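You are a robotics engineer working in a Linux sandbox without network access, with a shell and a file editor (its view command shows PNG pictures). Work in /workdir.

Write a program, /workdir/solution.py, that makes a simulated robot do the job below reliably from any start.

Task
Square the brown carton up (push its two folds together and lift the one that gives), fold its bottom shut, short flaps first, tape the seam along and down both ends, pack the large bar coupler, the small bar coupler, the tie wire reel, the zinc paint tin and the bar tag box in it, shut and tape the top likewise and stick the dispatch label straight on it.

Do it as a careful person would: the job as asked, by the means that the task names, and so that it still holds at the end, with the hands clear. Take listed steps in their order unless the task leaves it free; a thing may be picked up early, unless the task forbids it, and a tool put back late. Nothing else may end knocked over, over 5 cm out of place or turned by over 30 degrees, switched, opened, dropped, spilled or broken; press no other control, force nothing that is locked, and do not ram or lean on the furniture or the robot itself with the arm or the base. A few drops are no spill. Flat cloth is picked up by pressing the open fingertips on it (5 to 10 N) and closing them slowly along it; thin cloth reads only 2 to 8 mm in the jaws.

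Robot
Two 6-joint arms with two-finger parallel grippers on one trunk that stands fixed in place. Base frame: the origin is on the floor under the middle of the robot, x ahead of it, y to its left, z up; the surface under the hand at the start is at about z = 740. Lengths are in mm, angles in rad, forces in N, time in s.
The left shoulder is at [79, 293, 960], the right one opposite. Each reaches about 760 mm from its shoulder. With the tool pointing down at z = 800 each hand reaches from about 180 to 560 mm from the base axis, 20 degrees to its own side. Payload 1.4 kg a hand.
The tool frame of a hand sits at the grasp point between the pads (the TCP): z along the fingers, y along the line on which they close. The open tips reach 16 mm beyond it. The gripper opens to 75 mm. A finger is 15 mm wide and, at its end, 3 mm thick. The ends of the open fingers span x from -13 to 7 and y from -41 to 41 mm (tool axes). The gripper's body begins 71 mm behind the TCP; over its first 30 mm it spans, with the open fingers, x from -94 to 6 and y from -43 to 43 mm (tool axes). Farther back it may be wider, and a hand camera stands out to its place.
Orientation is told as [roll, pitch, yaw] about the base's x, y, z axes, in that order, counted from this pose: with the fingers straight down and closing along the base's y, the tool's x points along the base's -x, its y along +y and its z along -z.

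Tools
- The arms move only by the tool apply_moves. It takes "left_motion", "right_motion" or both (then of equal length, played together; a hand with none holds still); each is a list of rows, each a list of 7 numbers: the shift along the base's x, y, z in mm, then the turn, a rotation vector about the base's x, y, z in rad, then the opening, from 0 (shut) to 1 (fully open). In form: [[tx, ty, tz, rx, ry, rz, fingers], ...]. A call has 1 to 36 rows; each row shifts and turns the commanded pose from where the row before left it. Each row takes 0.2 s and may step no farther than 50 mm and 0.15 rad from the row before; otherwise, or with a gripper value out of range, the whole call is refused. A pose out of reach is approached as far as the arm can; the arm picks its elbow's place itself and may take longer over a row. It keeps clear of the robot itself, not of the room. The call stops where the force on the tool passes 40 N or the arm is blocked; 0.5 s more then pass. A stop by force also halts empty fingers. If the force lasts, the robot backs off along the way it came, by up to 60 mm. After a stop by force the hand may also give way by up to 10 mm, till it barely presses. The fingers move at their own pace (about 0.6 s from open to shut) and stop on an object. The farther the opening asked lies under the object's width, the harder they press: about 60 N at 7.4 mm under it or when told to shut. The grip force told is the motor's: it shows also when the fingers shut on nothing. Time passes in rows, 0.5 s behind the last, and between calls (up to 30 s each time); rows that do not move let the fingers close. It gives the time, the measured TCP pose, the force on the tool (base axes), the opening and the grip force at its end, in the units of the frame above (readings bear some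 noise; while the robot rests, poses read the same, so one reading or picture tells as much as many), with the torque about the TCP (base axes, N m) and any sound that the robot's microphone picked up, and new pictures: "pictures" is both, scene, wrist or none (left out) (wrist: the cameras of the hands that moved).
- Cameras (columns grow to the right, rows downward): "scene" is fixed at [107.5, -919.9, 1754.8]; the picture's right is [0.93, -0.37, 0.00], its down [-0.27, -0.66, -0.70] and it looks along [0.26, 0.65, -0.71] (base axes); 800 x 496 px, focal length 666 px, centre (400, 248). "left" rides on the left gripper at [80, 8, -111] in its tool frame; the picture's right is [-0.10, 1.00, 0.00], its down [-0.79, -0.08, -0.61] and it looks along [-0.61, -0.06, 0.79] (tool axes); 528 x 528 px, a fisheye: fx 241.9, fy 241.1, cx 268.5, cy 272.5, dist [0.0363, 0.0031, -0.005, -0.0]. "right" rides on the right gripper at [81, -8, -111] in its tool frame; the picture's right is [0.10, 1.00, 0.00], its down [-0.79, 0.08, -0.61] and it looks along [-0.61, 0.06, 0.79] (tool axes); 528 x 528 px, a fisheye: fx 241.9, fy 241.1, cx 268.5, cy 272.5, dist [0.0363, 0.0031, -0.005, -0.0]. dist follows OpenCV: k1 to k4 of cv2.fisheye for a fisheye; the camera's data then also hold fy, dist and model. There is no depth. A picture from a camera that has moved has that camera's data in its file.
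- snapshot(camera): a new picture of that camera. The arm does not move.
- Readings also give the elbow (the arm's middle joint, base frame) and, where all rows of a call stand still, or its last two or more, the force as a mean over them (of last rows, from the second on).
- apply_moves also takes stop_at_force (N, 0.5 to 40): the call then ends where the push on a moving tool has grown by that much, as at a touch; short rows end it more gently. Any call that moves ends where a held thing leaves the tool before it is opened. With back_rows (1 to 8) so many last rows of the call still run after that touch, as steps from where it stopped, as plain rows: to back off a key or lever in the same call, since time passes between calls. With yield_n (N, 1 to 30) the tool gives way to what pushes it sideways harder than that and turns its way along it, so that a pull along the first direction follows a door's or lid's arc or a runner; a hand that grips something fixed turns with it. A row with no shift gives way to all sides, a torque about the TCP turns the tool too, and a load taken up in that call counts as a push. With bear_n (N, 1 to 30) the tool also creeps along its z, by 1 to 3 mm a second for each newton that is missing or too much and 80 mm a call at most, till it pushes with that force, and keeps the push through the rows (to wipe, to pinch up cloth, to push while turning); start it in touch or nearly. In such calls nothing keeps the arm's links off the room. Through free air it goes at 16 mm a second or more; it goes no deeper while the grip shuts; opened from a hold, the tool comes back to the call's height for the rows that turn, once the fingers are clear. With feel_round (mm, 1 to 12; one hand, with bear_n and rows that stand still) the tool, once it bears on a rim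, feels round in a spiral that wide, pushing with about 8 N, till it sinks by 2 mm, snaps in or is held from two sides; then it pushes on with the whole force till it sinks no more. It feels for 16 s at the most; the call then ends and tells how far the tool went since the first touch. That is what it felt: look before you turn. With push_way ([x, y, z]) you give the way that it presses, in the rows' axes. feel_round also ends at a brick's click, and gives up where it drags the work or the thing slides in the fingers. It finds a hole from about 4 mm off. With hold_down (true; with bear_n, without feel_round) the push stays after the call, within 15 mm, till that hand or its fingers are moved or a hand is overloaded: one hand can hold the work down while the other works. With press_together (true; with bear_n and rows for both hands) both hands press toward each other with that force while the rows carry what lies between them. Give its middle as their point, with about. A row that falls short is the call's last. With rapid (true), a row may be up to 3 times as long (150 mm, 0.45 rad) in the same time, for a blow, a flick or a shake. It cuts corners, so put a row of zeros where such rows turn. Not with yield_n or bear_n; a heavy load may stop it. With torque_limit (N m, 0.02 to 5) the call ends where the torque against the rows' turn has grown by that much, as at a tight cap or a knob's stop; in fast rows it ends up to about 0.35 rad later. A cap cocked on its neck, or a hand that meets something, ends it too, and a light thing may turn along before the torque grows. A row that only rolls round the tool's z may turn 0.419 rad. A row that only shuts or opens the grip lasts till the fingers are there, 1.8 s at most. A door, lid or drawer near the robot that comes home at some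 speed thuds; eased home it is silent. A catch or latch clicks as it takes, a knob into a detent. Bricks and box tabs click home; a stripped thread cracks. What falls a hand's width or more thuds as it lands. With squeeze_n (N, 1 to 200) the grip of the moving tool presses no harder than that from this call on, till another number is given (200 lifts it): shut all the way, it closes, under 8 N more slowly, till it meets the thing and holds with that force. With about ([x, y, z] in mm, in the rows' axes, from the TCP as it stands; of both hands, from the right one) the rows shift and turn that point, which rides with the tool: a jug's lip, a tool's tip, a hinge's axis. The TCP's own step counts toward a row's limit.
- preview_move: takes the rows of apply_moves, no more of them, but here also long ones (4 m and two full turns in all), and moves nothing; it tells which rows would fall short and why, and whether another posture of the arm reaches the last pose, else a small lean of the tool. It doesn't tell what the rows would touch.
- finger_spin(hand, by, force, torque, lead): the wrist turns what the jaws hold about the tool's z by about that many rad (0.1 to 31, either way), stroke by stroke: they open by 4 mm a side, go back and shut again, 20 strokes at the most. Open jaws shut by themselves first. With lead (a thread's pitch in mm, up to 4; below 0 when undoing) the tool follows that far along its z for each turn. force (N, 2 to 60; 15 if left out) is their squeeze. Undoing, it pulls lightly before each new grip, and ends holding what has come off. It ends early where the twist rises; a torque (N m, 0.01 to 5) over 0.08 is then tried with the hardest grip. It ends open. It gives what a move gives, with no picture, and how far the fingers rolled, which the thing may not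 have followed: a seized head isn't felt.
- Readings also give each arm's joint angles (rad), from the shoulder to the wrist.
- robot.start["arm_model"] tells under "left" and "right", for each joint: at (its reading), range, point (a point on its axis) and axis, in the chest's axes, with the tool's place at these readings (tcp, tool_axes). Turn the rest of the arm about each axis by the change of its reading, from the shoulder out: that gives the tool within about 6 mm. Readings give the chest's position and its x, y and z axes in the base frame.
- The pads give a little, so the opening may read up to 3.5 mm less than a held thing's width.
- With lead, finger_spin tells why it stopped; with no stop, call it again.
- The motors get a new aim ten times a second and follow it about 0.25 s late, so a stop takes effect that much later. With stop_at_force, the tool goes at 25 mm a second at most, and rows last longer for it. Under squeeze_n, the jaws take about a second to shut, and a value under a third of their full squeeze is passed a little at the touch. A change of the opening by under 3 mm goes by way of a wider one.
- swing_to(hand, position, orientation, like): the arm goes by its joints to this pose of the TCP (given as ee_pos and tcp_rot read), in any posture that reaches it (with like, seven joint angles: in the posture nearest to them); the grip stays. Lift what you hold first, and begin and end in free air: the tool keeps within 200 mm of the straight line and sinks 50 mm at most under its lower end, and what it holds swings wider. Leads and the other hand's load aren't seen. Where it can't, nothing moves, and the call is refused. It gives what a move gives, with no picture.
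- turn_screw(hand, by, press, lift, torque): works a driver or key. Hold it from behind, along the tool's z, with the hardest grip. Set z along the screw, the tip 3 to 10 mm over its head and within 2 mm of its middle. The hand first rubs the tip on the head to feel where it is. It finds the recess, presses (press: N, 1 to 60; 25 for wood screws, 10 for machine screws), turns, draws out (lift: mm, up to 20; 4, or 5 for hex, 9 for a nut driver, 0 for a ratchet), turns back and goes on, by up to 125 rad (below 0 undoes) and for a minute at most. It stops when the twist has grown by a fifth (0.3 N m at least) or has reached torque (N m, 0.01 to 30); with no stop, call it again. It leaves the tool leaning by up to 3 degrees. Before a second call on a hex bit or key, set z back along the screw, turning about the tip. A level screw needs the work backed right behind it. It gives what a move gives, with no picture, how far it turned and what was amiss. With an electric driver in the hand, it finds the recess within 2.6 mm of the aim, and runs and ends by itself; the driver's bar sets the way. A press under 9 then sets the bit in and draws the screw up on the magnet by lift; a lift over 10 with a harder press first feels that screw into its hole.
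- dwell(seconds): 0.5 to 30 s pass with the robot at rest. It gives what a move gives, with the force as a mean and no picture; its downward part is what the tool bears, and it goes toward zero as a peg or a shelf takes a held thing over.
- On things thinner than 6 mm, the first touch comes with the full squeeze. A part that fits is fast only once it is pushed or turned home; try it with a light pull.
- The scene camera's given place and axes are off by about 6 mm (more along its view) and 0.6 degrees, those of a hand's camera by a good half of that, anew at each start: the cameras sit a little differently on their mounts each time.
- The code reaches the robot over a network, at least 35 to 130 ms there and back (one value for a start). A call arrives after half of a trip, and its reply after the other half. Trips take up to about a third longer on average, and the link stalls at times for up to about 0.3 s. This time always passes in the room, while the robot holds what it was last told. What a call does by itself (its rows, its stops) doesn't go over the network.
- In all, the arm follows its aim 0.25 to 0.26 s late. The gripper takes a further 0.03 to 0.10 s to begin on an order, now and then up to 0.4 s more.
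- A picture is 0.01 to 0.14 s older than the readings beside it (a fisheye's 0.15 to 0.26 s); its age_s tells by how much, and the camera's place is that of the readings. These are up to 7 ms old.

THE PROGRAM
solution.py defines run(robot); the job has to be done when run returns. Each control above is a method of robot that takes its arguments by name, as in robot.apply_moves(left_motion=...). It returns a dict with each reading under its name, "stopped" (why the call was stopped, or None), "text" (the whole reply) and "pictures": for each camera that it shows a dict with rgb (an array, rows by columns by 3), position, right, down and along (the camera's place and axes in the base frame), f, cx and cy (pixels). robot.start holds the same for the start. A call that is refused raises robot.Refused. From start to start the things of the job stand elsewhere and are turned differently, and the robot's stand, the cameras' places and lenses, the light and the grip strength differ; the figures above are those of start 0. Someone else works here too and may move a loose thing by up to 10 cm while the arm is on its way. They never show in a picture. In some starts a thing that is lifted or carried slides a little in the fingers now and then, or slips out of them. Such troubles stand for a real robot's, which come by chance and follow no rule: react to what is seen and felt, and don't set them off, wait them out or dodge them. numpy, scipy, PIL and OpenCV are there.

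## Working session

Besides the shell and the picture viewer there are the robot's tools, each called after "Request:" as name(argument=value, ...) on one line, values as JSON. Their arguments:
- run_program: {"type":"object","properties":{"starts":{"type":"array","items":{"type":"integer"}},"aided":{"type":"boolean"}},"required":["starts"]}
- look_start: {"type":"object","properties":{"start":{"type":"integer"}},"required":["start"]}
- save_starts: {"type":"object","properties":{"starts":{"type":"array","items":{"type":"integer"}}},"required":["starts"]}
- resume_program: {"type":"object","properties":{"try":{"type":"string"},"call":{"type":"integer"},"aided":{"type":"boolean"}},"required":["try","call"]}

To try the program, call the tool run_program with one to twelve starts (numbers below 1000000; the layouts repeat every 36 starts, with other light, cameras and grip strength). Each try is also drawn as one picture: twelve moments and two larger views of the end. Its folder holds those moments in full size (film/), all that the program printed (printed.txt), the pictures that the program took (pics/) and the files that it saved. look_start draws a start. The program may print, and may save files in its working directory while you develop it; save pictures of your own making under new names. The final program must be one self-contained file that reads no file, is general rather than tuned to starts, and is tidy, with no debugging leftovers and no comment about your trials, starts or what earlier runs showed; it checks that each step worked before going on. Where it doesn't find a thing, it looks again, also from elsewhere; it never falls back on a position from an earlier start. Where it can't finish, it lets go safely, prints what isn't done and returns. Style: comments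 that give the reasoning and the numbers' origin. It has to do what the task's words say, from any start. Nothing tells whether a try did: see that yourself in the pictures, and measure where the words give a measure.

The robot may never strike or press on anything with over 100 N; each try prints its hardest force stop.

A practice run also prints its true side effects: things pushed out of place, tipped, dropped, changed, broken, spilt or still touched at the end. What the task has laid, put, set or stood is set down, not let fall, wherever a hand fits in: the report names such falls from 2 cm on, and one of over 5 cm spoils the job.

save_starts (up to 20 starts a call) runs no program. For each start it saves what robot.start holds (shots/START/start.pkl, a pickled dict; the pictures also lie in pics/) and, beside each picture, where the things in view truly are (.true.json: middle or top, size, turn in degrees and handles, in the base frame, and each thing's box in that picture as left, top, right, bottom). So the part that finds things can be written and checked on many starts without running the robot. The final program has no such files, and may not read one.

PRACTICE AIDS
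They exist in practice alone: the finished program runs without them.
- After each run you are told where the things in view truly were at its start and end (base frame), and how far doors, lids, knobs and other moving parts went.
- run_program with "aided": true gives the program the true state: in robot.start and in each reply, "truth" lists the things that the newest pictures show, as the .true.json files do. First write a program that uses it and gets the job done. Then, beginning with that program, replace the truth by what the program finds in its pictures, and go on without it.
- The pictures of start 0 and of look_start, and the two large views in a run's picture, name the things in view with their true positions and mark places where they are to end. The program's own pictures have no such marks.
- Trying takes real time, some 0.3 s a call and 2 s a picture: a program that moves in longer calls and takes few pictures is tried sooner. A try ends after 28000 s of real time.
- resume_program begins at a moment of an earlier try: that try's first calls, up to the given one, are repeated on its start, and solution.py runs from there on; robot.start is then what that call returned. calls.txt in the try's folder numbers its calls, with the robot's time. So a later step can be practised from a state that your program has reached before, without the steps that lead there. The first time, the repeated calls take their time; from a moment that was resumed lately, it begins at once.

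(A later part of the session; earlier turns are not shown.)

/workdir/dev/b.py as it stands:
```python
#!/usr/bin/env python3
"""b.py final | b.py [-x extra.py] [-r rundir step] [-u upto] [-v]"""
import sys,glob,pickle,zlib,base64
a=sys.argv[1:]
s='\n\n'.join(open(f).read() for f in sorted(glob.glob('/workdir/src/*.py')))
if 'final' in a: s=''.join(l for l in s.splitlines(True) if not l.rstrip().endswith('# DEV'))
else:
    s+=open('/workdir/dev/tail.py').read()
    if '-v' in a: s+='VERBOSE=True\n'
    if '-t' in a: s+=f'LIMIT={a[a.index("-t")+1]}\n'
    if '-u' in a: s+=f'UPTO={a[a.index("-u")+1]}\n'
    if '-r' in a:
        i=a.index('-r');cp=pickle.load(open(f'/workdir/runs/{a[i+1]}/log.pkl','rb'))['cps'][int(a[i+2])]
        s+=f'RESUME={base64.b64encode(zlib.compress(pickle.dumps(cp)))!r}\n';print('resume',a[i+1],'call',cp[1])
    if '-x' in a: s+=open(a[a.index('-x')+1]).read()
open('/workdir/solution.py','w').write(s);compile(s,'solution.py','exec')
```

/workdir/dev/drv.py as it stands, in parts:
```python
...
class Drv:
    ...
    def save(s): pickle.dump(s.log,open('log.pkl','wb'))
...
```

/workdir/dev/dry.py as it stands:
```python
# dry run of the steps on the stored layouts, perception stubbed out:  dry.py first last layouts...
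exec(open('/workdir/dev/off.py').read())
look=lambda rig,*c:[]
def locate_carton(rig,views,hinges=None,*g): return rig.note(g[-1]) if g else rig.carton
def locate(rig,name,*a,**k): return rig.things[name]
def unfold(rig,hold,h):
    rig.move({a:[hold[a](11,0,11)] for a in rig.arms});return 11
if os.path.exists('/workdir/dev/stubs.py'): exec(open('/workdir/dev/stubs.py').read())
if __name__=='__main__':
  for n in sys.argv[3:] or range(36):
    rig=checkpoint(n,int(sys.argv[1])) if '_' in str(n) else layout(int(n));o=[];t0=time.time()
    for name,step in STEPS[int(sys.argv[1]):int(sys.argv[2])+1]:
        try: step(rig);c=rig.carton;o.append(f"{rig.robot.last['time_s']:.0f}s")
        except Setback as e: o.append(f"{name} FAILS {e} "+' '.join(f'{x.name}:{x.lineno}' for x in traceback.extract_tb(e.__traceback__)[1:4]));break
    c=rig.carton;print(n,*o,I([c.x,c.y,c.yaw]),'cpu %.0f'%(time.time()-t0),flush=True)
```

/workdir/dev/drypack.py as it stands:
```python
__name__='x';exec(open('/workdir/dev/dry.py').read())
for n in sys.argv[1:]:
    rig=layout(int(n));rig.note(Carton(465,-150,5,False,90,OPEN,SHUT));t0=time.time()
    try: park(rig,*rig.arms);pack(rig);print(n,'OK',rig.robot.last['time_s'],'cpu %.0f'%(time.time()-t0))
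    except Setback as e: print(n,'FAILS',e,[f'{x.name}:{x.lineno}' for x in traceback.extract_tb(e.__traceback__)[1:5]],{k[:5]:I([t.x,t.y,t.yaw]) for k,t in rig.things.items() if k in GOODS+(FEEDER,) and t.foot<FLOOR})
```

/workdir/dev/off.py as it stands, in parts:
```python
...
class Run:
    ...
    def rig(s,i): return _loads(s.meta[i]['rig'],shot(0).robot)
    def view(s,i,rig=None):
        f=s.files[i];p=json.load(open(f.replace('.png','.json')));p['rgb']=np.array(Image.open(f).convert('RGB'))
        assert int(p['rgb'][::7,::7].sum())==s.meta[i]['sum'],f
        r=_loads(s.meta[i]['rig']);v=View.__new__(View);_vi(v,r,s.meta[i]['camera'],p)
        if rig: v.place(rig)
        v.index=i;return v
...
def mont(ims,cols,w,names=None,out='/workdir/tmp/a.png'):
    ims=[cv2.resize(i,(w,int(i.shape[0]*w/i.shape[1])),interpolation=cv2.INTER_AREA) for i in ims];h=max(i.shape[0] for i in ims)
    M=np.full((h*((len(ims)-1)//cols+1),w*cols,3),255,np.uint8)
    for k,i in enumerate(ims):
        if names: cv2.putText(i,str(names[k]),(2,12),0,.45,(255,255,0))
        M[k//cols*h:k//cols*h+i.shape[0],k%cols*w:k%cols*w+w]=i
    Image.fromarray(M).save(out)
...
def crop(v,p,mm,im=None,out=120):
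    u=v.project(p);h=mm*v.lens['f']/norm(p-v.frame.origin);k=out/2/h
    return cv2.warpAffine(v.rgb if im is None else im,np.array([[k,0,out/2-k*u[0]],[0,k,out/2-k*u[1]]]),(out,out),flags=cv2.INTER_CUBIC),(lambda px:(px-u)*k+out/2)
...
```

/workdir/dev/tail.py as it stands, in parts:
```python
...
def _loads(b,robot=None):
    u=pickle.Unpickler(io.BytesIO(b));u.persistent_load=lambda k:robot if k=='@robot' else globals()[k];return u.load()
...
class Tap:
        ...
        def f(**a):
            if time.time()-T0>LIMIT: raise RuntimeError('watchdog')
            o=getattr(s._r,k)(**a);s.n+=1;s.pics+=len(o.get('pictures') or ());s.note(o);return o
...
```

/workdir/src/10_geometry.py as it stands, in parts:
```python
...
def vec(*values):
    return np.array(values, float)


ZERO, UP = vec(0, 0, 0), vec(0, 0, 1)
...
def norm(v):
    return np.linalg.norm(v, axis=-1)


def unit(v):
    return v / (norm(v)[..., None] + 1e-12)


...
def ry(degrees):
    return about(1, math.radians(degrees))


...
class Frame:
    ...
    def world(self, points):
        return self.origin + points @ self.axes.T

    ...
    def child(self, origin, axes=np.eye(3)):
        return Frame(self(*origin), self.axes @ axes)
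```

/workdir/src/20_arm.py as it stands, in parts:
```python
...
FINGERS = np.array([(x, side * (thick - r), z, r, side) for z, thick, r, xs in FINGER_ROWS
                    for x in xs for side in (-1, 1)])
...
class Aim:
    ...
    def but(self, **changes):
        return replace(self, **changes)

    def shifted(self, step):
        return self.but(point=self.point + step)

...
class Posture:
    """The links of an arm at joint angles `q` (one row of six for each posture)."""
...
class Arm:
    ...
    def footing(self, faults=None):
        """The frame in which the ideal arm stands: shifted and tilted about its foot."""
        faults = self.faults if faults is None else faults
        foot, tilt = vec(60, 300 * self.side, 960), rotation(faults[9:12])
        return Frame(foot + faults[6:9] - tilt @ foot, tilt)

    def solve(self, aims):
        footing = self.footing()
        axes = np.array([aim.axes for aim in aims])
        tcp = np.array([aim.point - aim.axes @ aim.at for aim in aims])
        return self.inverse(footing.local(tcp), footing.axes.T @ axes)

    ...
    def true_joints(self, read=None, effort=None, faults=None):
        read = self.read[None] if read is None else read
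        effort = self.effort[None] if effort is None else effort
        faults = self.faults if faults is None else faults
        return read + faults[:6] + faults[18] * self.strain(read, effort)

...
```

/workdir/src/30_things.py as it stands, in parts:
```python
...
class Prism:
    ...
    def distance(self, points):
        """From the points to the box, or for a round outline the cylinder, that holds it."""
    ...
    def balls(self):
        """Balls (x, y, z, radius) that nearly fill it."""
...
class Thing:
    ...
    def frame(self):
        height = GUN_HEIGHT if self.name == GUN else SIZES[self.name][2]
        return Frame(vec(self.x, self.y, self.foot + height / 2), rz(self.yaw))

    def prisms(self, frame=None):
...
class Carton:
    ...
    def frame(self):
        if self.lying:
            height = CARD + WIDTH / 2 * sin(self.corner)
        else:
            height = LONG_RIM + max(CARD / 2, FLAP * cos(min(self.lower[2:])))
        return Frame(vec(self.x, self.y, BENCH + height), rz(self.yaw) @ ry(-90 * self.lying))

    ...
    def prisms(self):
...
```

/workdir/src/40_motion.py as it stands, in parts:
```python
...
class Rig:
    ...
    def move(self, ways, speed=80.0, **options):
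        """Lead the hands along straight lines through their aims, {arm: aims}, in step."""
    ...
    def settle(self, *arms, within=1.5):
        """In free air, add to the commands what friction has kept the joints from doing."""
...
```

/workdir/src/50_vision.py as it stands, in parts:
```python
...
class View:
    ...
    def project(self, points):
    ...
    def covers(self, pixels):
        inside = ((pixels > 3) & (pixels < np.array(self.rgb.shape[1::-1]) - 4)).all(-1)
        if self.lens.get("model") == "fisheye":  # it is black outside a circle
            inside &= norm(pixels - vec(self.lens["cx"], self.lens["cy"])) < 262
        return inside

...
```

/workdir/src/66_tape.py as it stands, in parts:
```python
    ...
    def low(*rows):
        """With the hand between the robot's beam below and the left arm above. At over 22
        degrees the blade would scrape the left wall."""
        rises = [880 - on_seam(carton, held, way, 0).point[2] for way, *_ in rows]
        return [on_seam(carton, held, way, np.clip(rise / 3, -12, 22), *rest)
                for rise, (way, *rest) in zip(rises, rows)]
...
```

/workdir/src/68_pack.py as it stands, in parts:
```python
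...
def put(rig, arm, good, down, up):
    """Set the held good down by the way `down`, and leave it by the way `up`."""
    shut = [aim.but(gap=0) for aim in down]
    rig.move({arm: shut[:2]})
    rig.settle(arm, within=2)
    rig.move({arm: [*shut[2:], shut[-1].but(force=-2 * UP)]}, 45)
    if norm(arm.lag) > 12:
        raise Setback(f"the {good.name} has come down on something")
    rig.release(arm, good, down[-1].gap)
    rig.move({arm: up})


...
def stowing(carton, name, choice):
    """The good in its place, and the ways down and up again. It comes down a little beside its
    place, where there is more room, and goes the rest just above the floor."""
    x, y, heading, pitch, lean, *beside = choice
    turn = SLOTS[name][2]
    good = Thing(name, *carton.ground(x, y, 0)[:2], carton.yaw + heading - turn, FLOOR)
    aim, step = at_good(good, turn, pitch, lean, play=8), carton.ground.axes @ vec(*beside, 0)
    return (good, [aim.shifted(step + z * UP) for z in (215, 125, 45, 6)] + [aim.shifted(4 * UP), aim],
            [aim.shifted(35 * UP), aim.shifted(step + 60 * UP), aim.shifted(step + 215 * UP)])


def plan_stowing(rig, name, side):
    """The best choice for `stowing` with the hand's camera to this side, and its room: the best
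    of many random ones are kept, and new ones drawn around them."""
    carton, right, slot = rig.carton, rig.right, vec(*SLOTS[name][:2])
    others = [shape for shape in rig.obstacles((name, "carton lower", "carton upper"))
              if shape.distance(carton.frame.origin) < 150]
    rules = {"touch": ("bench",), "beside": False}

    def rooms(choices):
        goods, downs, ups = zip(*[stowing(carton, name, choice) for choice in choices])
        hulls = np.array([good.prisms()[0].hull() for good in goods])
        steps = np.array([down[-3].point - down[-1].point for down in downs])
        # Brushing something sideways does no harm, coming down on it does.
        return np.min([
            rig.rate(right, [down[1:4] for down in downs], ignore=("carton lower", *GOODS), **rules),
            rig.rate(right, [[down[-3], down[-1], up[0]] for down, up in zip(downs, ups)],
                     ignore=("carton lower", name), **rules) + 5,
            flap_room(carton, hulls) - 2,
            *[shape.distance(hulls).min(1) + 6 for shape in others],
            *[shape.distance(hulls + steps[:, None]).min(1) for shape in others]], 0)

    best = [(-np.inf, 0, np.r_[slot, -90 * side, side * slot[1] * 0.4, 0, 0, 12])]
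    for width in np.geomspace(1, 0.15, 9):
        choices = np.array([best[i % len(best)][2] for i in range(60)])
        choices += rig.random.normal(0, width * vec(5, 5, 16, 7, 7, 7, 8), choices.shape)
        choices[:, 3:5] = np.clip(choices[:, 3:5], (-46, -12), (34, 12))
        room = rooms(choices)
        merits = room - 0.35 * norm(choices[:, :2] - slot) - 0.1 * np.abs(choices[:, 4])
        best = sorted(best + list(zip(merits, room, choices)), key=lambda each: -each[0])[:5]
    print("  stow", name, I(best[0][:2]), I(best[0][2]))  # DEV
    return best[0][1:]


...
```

View /workdir/start0/pics/000_scene.png

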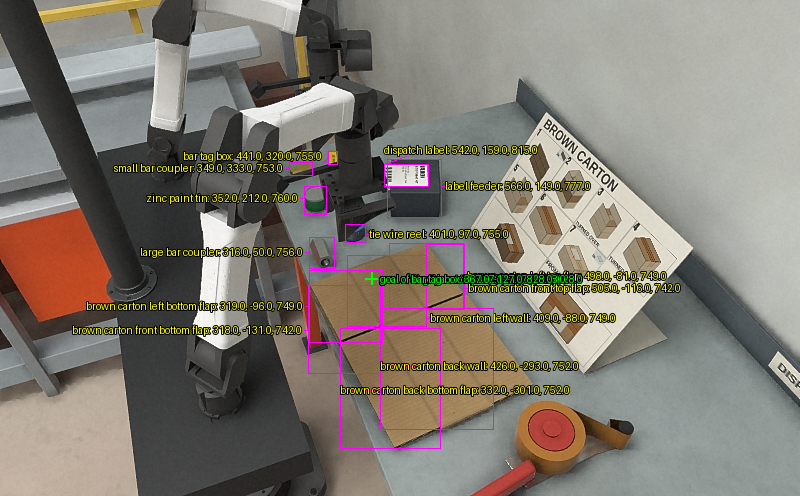

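```bash
cd /workdir; python3 - <<'E'
p='src/68_pack.py';s=open(p).read()
a=s.index('    return (good, [aim.shifted(step + z');b=s.index('def plan_stowing')
s=s[:a]+'''    # High up, the wrist cannot bend far enough to point straight down.
    shaft = [aim.shifted(step + z * UP).but(axes=ry(-tilt) @ aim.axes)
             for z, tilt in ((215, 20), (170, 10), (120, 0), (45, 0))]
    return (good, [*shaft, aim.shifted(step + 6 * UP), aim.shifted(4 * UP), aim],
            [aim.shifted(33 * UP), *shaft[::-1]])


'''+s[b:]
s=s.replace("[down[1:4] for down in downs]","[down[:5] for down in downs]")
s=s.replace("merits = room - 0.35 * norm","merits = np.minimum(room, 8) + 0.15 * room - 0.4 * norm")
s=s.replace("""    rig.move({arm: shut[:2]})
    rig.settle(arm, within=2)
    rig.move({arm: [*shut[2:], shut[-1].but(force=-2 * UP)]}, 45)""","""    low = [aim for aim in shut if aim.point[2] < shut[-1].point[2] + 20]
    rig.move({arm: shut[:-len(low)]})
    rig.settle(arm, within=2)
    rig.move({arm: [*low, low[-1].but(force=-2 * UP)]}, 45)""")
open(p,'w').write(s)
E
time python3 dev/drypack.py 2 0 1
```

```text
  stow large bar coupler 7,8 47,-78,-78,-46,12,-20,13
  stow large bar coupler 9,12 48,-79,121,28,-2,-7,28
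  grasp large bar coupler 37.0 of 37
  want [ 518.7 -223.8  763. ]
  got  [ 518.7 -223.8  763. ] None
  stow small bar coupler 7,8 -20,-77,-82,-40,-3,4,24
  stow small bar coupler 8,7 -23,-81,86,28,-3,5,15
  shift small bar coupler (0, -12) 320,200,135,36
  grasp small bar coupler 30.0 of 30
  grasp small bar coupler 50.0 of 50
  want [ 451.9 -228.2  760. ]
  got  [ 451.9 -228.2  760. ] None
  stow tie wire reel 7,8 -15,-31,-91,-10,1,10,9
  stow tie wire reel 6,8 -17,-31,73,8,-4,5,11
  grasp tie wire reel 56.0 of 56
  want [ 451.2 -182.1  762. ]
  got  [ 451.2 -182.1  762. ] None
  stow zinc paint tin 3,5 -31,19,-81,16,-3,7,21
  stow zinc paint tin 3,5 -31,19,79,-12,8,5,8
  shift zinc paint tin (0, 0) 340,40,0,40
  grasp zinc paint tin 52.0 of 52
  grasp zinc paint tin 52.0 of 52
  want [ 432.2 -133.6  767. ]
  got  [ 432.2 -133.6  767. ] None
  stow bar tag box 2,3 38,4,-95,2,12,2,7
  stow bar tag box 3,4 38,2,93,2,-11,-1,10
  shift bar tag box (0, -12) 300,40,30,39
  grasp bar tag box 45.0 of 45
  grasp bar tag box 45.0 of 45
  want [ 502.2 -144.8  762. ]
  got  [ 502.2 -144.8  762. ] None
2 OK 194.0 cpu 12
  stow large bar coupler 7,8 47,-78,-78,-46,12,-20,13
  stow large bar coupler 9,12 48,-79,121,28,-2,-7,28
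  shift large bar coupler (90, 0) 340,20,150,27
  grasp large bar coupler 60.0 of 60
  grasp large bar coupler 37.0 of 37
  want [ 519.7 -224.2  763. ]
  got  [ 519.7 -224.2  763. ] None
  stow small bar coupler 6,6 -23,-81,-84,-42,-3,5,23
  stow small bar coupler 5,6 -26,-80,89,31,3,6,11
  shift small bar coupler (0, 0) 340,20,60,32
  grasp small bar coupler 30.0 of 30
  grasp small bar coupler 50.0 of 50
  want [ 446.1 -232.   760. ]
  got  [ 446.1 -232.   760. ] None
  stow tie wire reel 8,8 -15,-35,-90,-13,0,5,16
  stow tie wire reel 8,8 -13,-35,90,13,2,-2,8
  grasp tie wire reel 56.0 of 56
  want [ 455.5 -186.   762. ]
  got  [ 455.5 -186.   762. ] None
  stow zinc paint tin 5,5 -28,17,-76,21,3,8,33
  stow zinc paint tin 6,7 -30,17,90,-11,8,6,11
  shift zinc paint tin (0, 0) 340,40,0,40
  grasp zinc paint tin 52.0 of 52
  grasp zinc paint tin 52.0 of 52
  want [ 433.4 -135.8  767. ]
  got  [ 433.4 -135.8  767. ] None
  stow bar tag box 0,2 39,4,-98,6,9,-3,16
  stow bar tag box 3,4 40,3,97,-0,-12,-1,7
  shift bar tag box (0, 0) 340,40,45,40
  grasp bar tag box 45.0 of 45
  grasp bar tag box 45.0 of 45
  want [ 504.1 -143.2  762. ]
  got  [ 504.1 -143.2  762. ] None
0 OK 212.6 cpu 13
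  stow large bar coupler 7,8 47,-78,-78,-46,12,-20,13
  stow large bar coupler 9,12 48,-79,121,28,-2,-7,28
  shift large bar coupler (0, -12) 260,-140,90,34
  grasp large bar coupler 37.0 of 37
  grasp large bar coupler 37.0 of 37
  want [ 519.7 -224.2  763. ]
  got  [ 519.7 -224.2  763. ] None
  stow small bar coupler 5,7 -26,-76,-88,-37,-5,4,3
  stow small bar coupler 5,7 -28,-80,87,31,4,5,14
  shift small bar coupler (0, -24) 320,140,45,37
  grasp small bar coupler 30.0 of 30
  grasp small bar coupler 50.0 of 50
  want [ 445.9 -228.   760. ]
  got  [ 445.9 -228.   760. ] None
  stow tie wire reel 7,8 -16,-31,-88,-6,1,13,9
  stow tie wire reel 7,8 -15,-31,83,10,1,1,13
  grasp tie wire reel 56.0 of 56
  want [ 452.4 -182.1  762. ]
  got  [ 452.4 -182.1  762. ] None
  stow zinc paint tin 3,5 -31,19,-80,11,-4,6,13
  stow zinc paint tin 3,5 -32,19,79,-12,9,4,12
  grasp zinc paint tin 52.0 of 52
  want [ 431.7 -133.8  767. ]
  got  [ 431.7 -133.8  767. ] None
  stow bar tag box 1,2 38,3,-92,3,11,1,11
  stow bar tag box 4,5 39,4,92,-5,-11,-3,22
  shift bar tag box (0, 0) 340,40,45,40
  grasp bar tag box 45.0 of 45
  grasp bar tag box 45.0 of 45
  want [ 503.6 -142.2  762. ]
  got  [ 503.6 -142.2  762. ] None
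1 OK 193.6 cpu 12
real	0m38.888s
user	0m37.630s
sys	0m1.063s
```

```bash
cd /workdir; python3 dev/b.py -v -t 1500 -r 067_start2 6; cat dev/o; cat dev/pic.py dev/mk.py
```

```text
resume 067_start2 call 169
#!/bin/bash
# o [pattern] : out.txt of the latest run
n=$(ls /workdir/runs | sort | tail -1 | cut -d_ -f1)
for d in /workdir/runs/${n}_*; do echo "# $(basename $d)"; if [ -n "$1" ]; then grep -E "$1|SETBACK|Error|\*\*" $d/out.txt; else cat $d/out.txt; fi | cut -c1-200; done; date +%H:%M
# pic.py run first last cols width : logged views with the carton model as known just after
exec(open('/workdir/dev/off.py').read())
r=Run(sys.argv[1]);n=len(r.meta);sel=eval(sys.argv[2]);ims=[];names=[]
for i in sel:
    i%=n;v=r.view(i);ims.append(v.rgb.copy());names.append(f"{i} c{r.meta[i]['call']}")
mont(ims,int(sys.argv[3]),int(sys.argv[4]),names)
# make a resume blob from a logged view:  mk.py run view step
import sys,pickle
run,i,step=sys.argv[1],int(sys.argv[2]),int(sys.argv[3])
p=f'/workdir/runs/{run}/log.pkl';L=pickle.load(open(p,'rb'));m=L['views'][i]
import os;os.makedirs(f'/workdir/tmp/cp',exist_ok=True)
pickle.dump(dict(cps={step:(step,m['call'],m['rig'],m['truth'])}),open('/workdir/tmp/cp/log.pkl','wb'));print(m['call'])
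```

Request:
resume_program(try="067_start2", call=169, aided=true)

```text
start 2: the program ran to its end; ended at 360 s after 20 calls; force stops 0; side effects: wk carton is still touched; wk coupler large is still touched; wk carton front top is still touched; picture: runs/068_start2/film.png
truly, at the start (base frame, mm): brown carton middle [410.0, -145.0, 742.0], turned -90.0 degrees; large bar coupler middle [311.0, 214.0, 756.0], turned -173.0 degrees; brown carton inside top [365.0, -145.0, 828.0], turned -90.0 degrees; small bar coupler middle [423.0, 61.0, 753.0], turned 125.0 degrees; tie wire reel middle [285.0, 31.0, 755.0], turned -175.0 degrees; zinc paint tin middle [405.0, 250.0, 760.0], turned 73.0 degrees; bar tag box middle [418.0, 147.0, 755.0], turned -172.0 degrees; dispatch label middle [555.0, 70.0, 815.0], turned -90.0 degrees; brown carton left bottom flap middle [320.0, -110.0, 749.0], turned to 0.0 degrees (shut 90.0, open 0.0); brown carton front bottom flap middle [316.0, -145.0, 742.0], turned to 0.0 degrees (shut 90.0, open 0.0); brown carton left wall middle [410.0, -110.0, 749.0], turned to 2.0 degrees (shut 90.0, open 0.0); brown carton left top flap middle [500.0, -110.0, 749.0], turned to 0.0 degrees (shut 90.0, open 0.0); brown carton back bottom flap middle [316.0, -315.0, 752.0], turned to 0.0 degrees (shut 90.0, open 0.0); brown carton front top flap middle [504.0, -145.0, 742.0], turned to 0.0 degrees (shut 90.0, open 0.0); brown carton back wall middle [410.0, -315.0, 752.0], turned to 178.0 degrees (shut 90.0, open 0.0); brown carton back top flap middle [504.0, -315.0, 752.0], turned to 0.0 degrees (shut 90.0, open 0.0)
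truly, at the end (base frame, mm): brown carton middle [559.0, -124.0, 792.0], turned -80.0 degrees; large bar coupler middle [543.0, -193.0, 795.0], turned 17.0 degrees; brown carton inside top [471.0, -140.0, 753.0], turned -80.0 degrees; small bar coupler middle [423.0, 61.0, 753.0], turned 125.0 degrees; tie wire reel middle [285.0, 31.0, 755.0], turned -175.0 degrees; zinc paint tin middle [405.0, 250.0, 760.0], turned 73.0 degrees; bar tag box middle [418.0, 147.0, 755.0], turned -172.0 degrees; dispatch label middle [555.0, 70.0, 815.0], turned -90.0 degrees; brown carton right bottom flap middle [484.0, -221.0, 751.0], turned to 90.0 degrees (shut 90.0, open 0.0); brown carton front bottom flap middle [514.0, -133.0, 744.0], turned to 90.2 degrees (shut 90.0, open 0.0); brown carton right wall middle [496.0, -263.0, 797.0], turned to 87.7 degrees (shut 90.0, open 0.0); brown carton front top flap middle [565.0, -123.0, 886.0], turned to 0.1 degrees (shut 90.0, open 0.0); brown carton right top flap middle [501.0, -261.0, 887.0], turned to 1.4 degrees (shut 90.0, open 0.0); brown carton back bottom flap middle [429.0, -154.0, 750.0], turned to 90.1 degrees (shut 90.0, open 0.0); brown carton back wall middle [390.0, -162.0, 803.0], turned to 92.3 degrees (shut 90.0, open 0.0); brown carton left bottom flap middle [459.0, -66.0, 751.0], turned to 90.0 degrees (shut 90.0, open 0.0)
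truly, parts that move: brown carton left bottom flap turns from 90 (shut) to 0 (open) degrees: 0 at the start, 0 to 90.2 on the way, 90 at the end; brown carton front bottom flap turns from 90 (shut) to 0 (open) degrees: 0 at the start, 0 to 90.3 on the way, 90.2 at the end; brown carton left wall turns from 90 (shut) to 0 (open) degrees: 2 at the start, 2 to 87.7 on the way, 87.7 at the end; brown carton left top flap turns from 90 (shut) to 0 (open) degrees: 0 at the start, 0 to 4.7 on the way, 1.5 at the end; brown carton back bottom flap turns from 90 (shut) to 0 (open) degrees: 0 at the start, 0 to 90.3 on the way, 90.1 at the end; brown carton front top flap turns from 90 (shut) to 0 (open) degrees: 0 at the start, 0 to 1.3 on the way, 0.1 at the end; brown carton back wall turns from 90 (shut) to 0 (open) degrees: 178 at the start, 92.3 to 178 on the way, 92.3 at the end; brown carton back top flap turns from 90 (shut) to 0 (open) degrees: 0 at the start, 0 to 0.7 on the way, 0.7 at the end
```

```bash
cd /workdir; dev/o | cut -c1-170
```

```text
# 068_start2
== 6 pack call 169 t 321.7 pics 0 cpu 1 wall 0
  stow large bar coupler 7,9 46,-76,-78,-46,12,-7,4
  stow large bar coupler 9,10 48,-79,120,34,1,-18,20
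  search large bar coupler 0.51 0.39 38 [-0.1  4.5  1.1]
  search large bar coupler 0.68 0.82 45 [-0.7  4.9 -4.8]
 176 fetch r at 310,217,791 lag -1,1,0 -0,-0,0 F -1,0,-0 gap 57.0
 177 fetch r at 310,217,762 lag -2,2,6 0,-0,0 F -1,-4,4 gap 57.0
  grasp large bar coupler 36.9 of 37
 179 fetch r at 310,215,834 lag -1,-0,-2 -0,0,0 F -1,-2,-3 gap 36.7
  match 0.92 0.98 226 [ 459.9 -139.5    5.7   92.3   -0.    -0.     0.    -0. ] [-3.   0.1  0.9 -0. ]
 183 put r at 503,-208,814 lag -2,-0,2 0,0,0 F 1,0,-3 gap 36.7
 184 settle r at 503,-209,809 lag -2,-1,-3 -0,1,0 F -1,-0,-2 gap 36.7
 185 settle r at 507,-206,811 lag 2,1,-1 0,-0,-0 F -1,-1,-2 gap 36.7
   ** 186  {'the right forearm leant on something, up to 9 N': ''}
 186 put r at 539,-197,797 lag 26,14,30 3,-6,0 F -1,-1,0 gap 36.7
SETBACK the large bar coupler has come down on something ['pack:2279', 'pack_one:2270', 'put:2156']
 186  l at 301,337,940 lag -1,1,0 -0,0,0 F -0,-1,0 gap 0.0
 186  r at 539,-197,797 lag 26,14,30 3,-6,0 F -1,-1,0 gap 36.7
      truth [559.0, -124.0, 792.0] -80.0 86 bbf=90 fbf=90 lbf=90 rbf=90 btf=1? ftf=0 ltf=2? rtf=1 bw=92 lw=88? rw=88
08:40
```

```bash
cd /workdir; python3 dev/pic.py 068_start2 "[-3,-2,-1,-5,-4]" 3 500
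```

```text
(no output)
```

View /workdir/tmp/a.png

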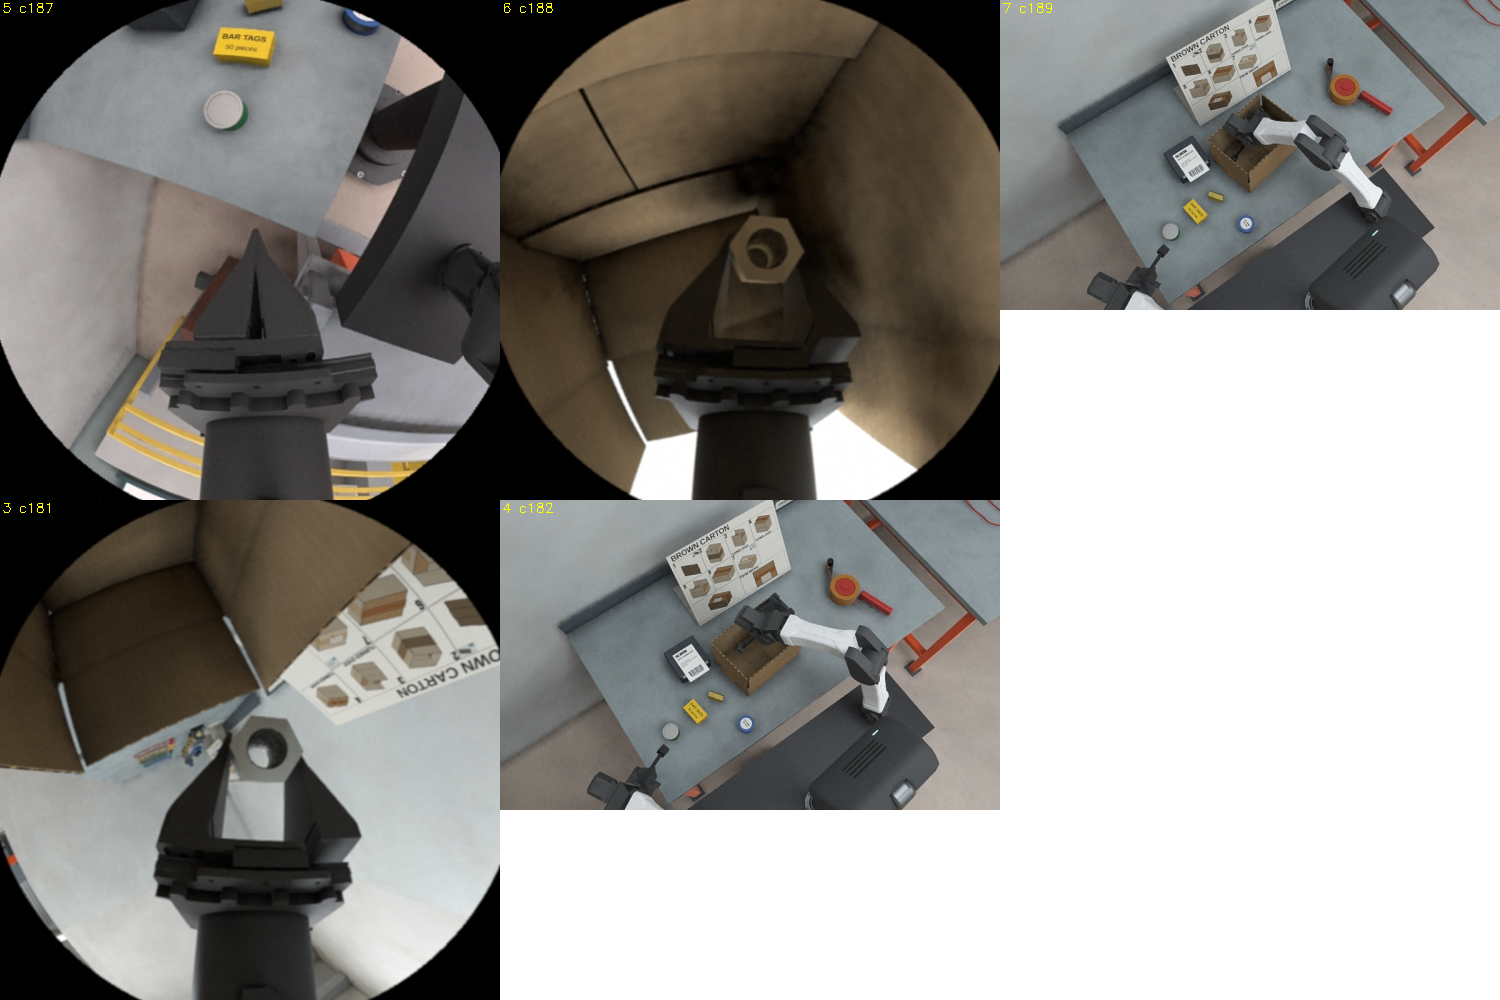

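```bash
cd /workdir; cat > tmp/t.py <<'E'
exec(open('/workdir/dev/off.py').read())
r=Run('068_start2');rig=r.rig(7);a=rig.right;T=r.meta[7]['truth']
print(T['back top flap'],T['brown carton'])
h,l=a.balls(a.true_joints(),37);print(np.degrees(a.true_joints()));print(l[0][6:])
h2,l2=a.balls(a.solve([a.aim])[0],37);print(l2[0][6:])
c=rig.carton
for p in c.prisms():
    if 'upper' in p.name: print(p.name,(p.distance(l2[0][:,:3])-l2[0][:,3])[6:])
v=r.view(7);im,f=crop(v,vec(420,-220,950),220,out=900)
for b in np.vstack([l[0],h[0][len(FINGERS):]]):
    u=f(v.project(b[:3]));cv2.circle(im,tuple(int(x) for x in u),int(b[3]*450/220*norm(vec(420,-220,950)-v.frame.origin)/norm(b[:3]-v.frame.origin)),(255,0,255),1)
Image.fromarray(im).save('tmp/a.png')
E
python3 tmp/t.py
```

```text
{'name': 'brown carton back top flap', 'centre': [376.0, -152.0, 886.0], 'handles': [[376.0, -151.0, 921.0]], 'moves': 'turns', 'axis': [-0.1, 0.99, 0.0], 'pivot': [375.0, -152.0, 843.0], 'now': 0.7, 'shut_open': [90.0, 0.0], 'call': 185} {'name': 'brown carton', 'centre': [559.0, -124.0, 792.0], 'size': [240.0, 101.0, 4.0], 'yaw': -80.0, 'tilt': 86, 'foot_top_z': [742.0, 843.0], 'call': 189}
[[ 22.8  47.9  88.2  31.2 136.7  97.3]]
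[[ 294.5 -198.2 1182.5   38. ]
 [ 326.1 -184.9 1147.5   38. ]
 [ 357.7 -171.7 1112.5   38. ]
 [ 389.4 -158.5 1077.5   38. ]
 [ 421.  -145.3 1042.5   38. ]
 [ 452.7 -132.  1007.5   38. ]
 [ 487.4 -117.5  978.3   38. ]
 [ 511.4 -107.5  946.4   36. ]
 [ 346.6 -176.3 1176.3   46. ]]
[[ 304.3 -196.  1171.3   38. ]
 [ 333.2 -184.1 1133.5   38. ]
 [ 362.  -172.3 1095.7   38. ]
 [ 390.9 -160.5 1057.9   38. ]
 [ 419.7 -148.7 1020.1   38. ]
 [ 448.5 -136.9  982.3   38. ]
 [ 480.2 -123.9  949.1   38. ]
 [ 500.9 -115.4  914.6   36. ]
 [ 355.9 -174.7 1160.3   46. ]]
carton upper left flap [264.4 222.3 183.1 148.4 117.6  91.   71.9  65.8 229.4]
carton upper right flap [233.2 194.6 160.7 133.6 112.2  98.6  96.7 102.  210.1]
carton upper near flap [215.  171.1 129.4  91.9  63.4  53.2  70.6  92.  186.3]
carton upper far flap [307.  259.3 211.7 164.3 117.5  71.9  28.4   5.8 254.7]
```

View /workdir/runs/068_start2/film.png

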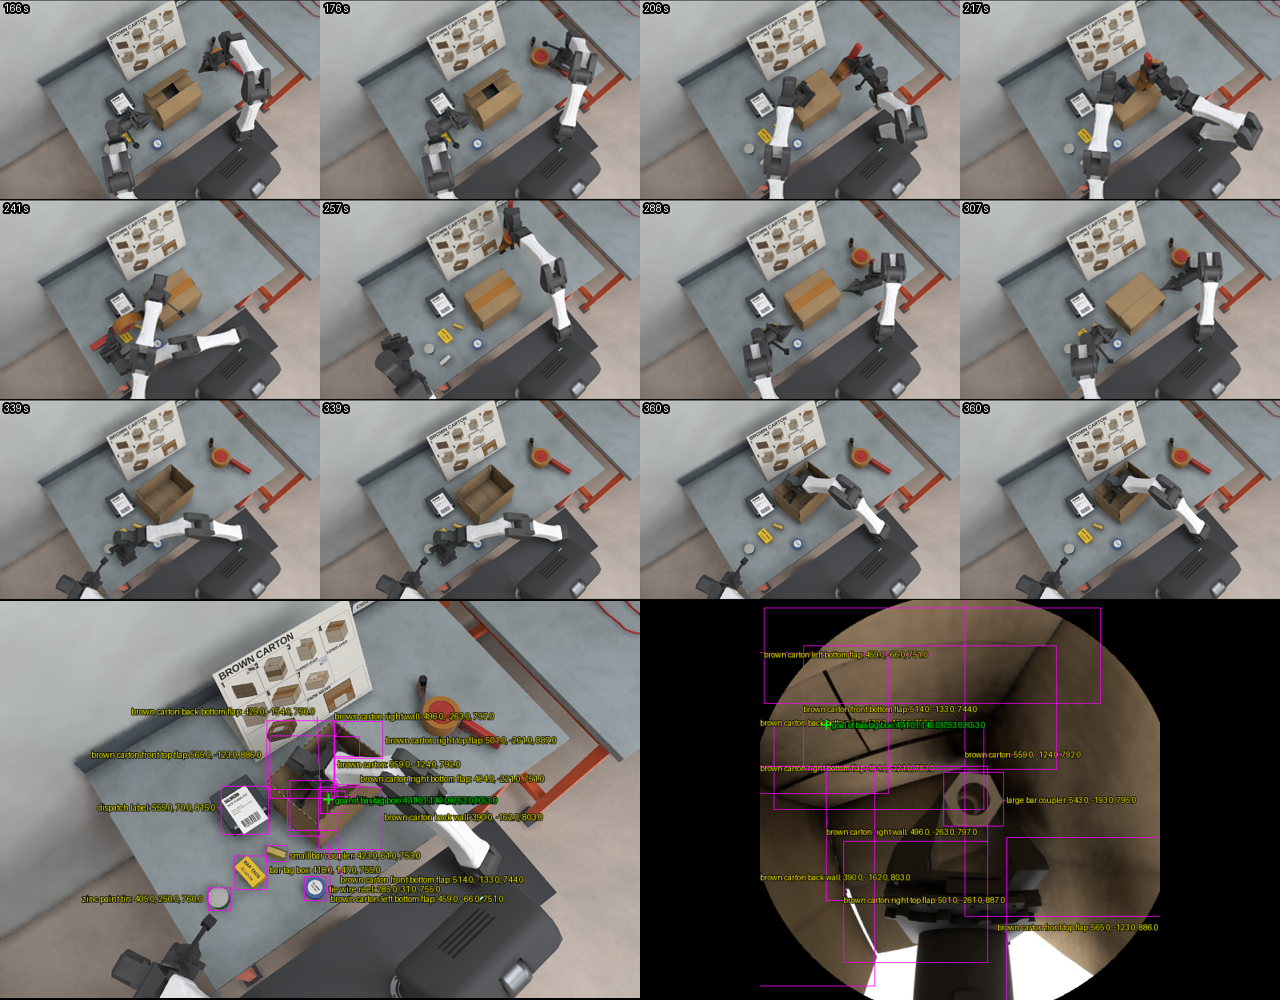

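View /workdir/tmp/a.png

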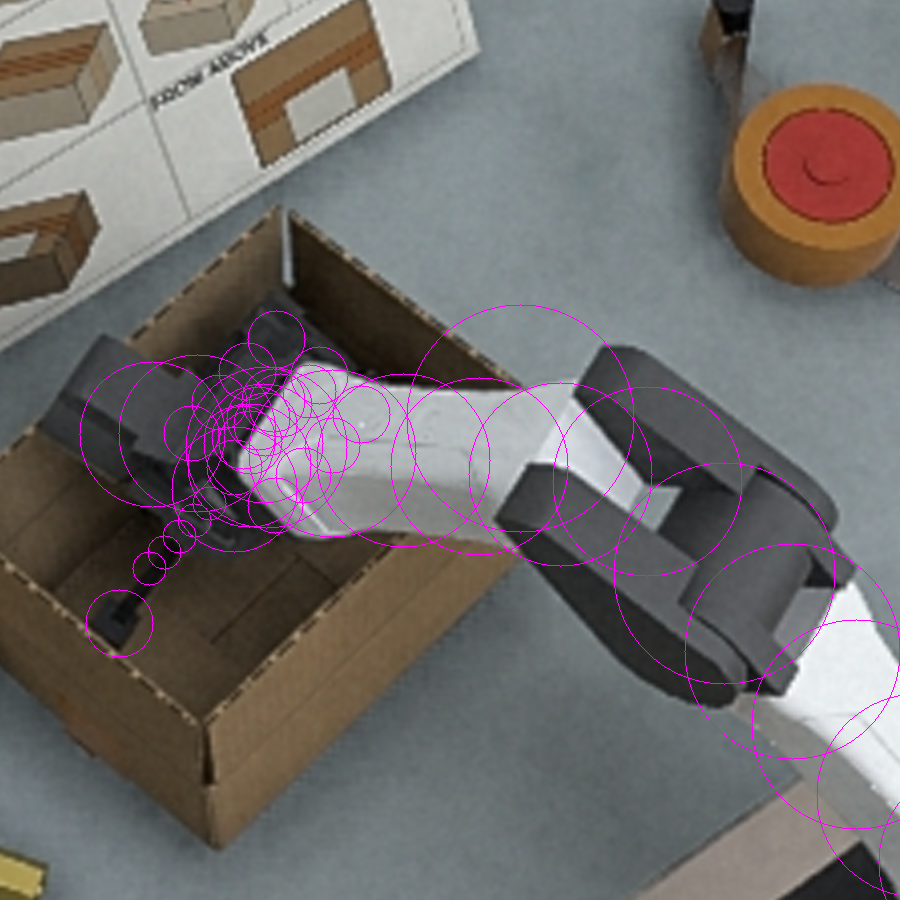

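```bash
cd /workdir; cat > tmp/t.py <<'E'
exec(open('/workdir/dev/off.py').read())
C=[]
for name in [os.path.basename(d) for d in sorted(glob.glob('runs/05[2-9]_*')+glob.glob('runs/06*'))]:
    try: r=Run(name)
    except Exception: continue
    for i,m in enumerate(r.meta):
        if m['call']<22: continue
        try: g=_loads(m['rig'])
        except Exception: continue
        for a in g.arms:
            if a.name==m['camera']: continue
            P=Posture(a.side,a.true_joints());k=a.footing().world(P.knuckle[0]);d=m['pos']-k
            C.append((name,i,a.name,norm(d),np.abs(unit(d)@P.wrist_axes[0]),m['camera']))
ims=[]
for ax in (1,1,2):
  n=0
  for name,i,an,d,u,cam in sorted(C,key=lambda c:-c[4][ax]+c[3]/(8000 if c[5]!='scene' else 20000))[:300]:
    r=Run(name);v=r.view(i);g=r.rig(i);a=g.left if an=='left' else g.right
    P=Posture(a.side,a.true_joints());F=a.footing().child(P.knuckle[0],P.wrist_axes[0])
    if not v.covers(v.project(F.world(np.array([[-130,0,0],[40,0,0],[0,0,-80],[0,0,60.]])))).all(): continue
    C[:]=[c for c in C if not(c[0]==name and c[2]==an)]
    im,f=crop(v,F(-40,0,-20),120,out=440);im=(255*(im/255)**.6).astype(np.uint8)
    for x in range(-120,41,20):
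        for z in range(-80,61,20):
            u=f(v.project(F(x,0,z) if ax==1 else F(x,z,0)));cv2.circle(im,tuple(int(t) for t in u),3 if x==0 and z==0 or x==-100 and z==0 else 1,(255,0,255),-1)
    ims.append(im);n+=1
    if n==2: break
mont(ims,3,440)
E
python3 tmp/t.py
```

```text
(no output)
```

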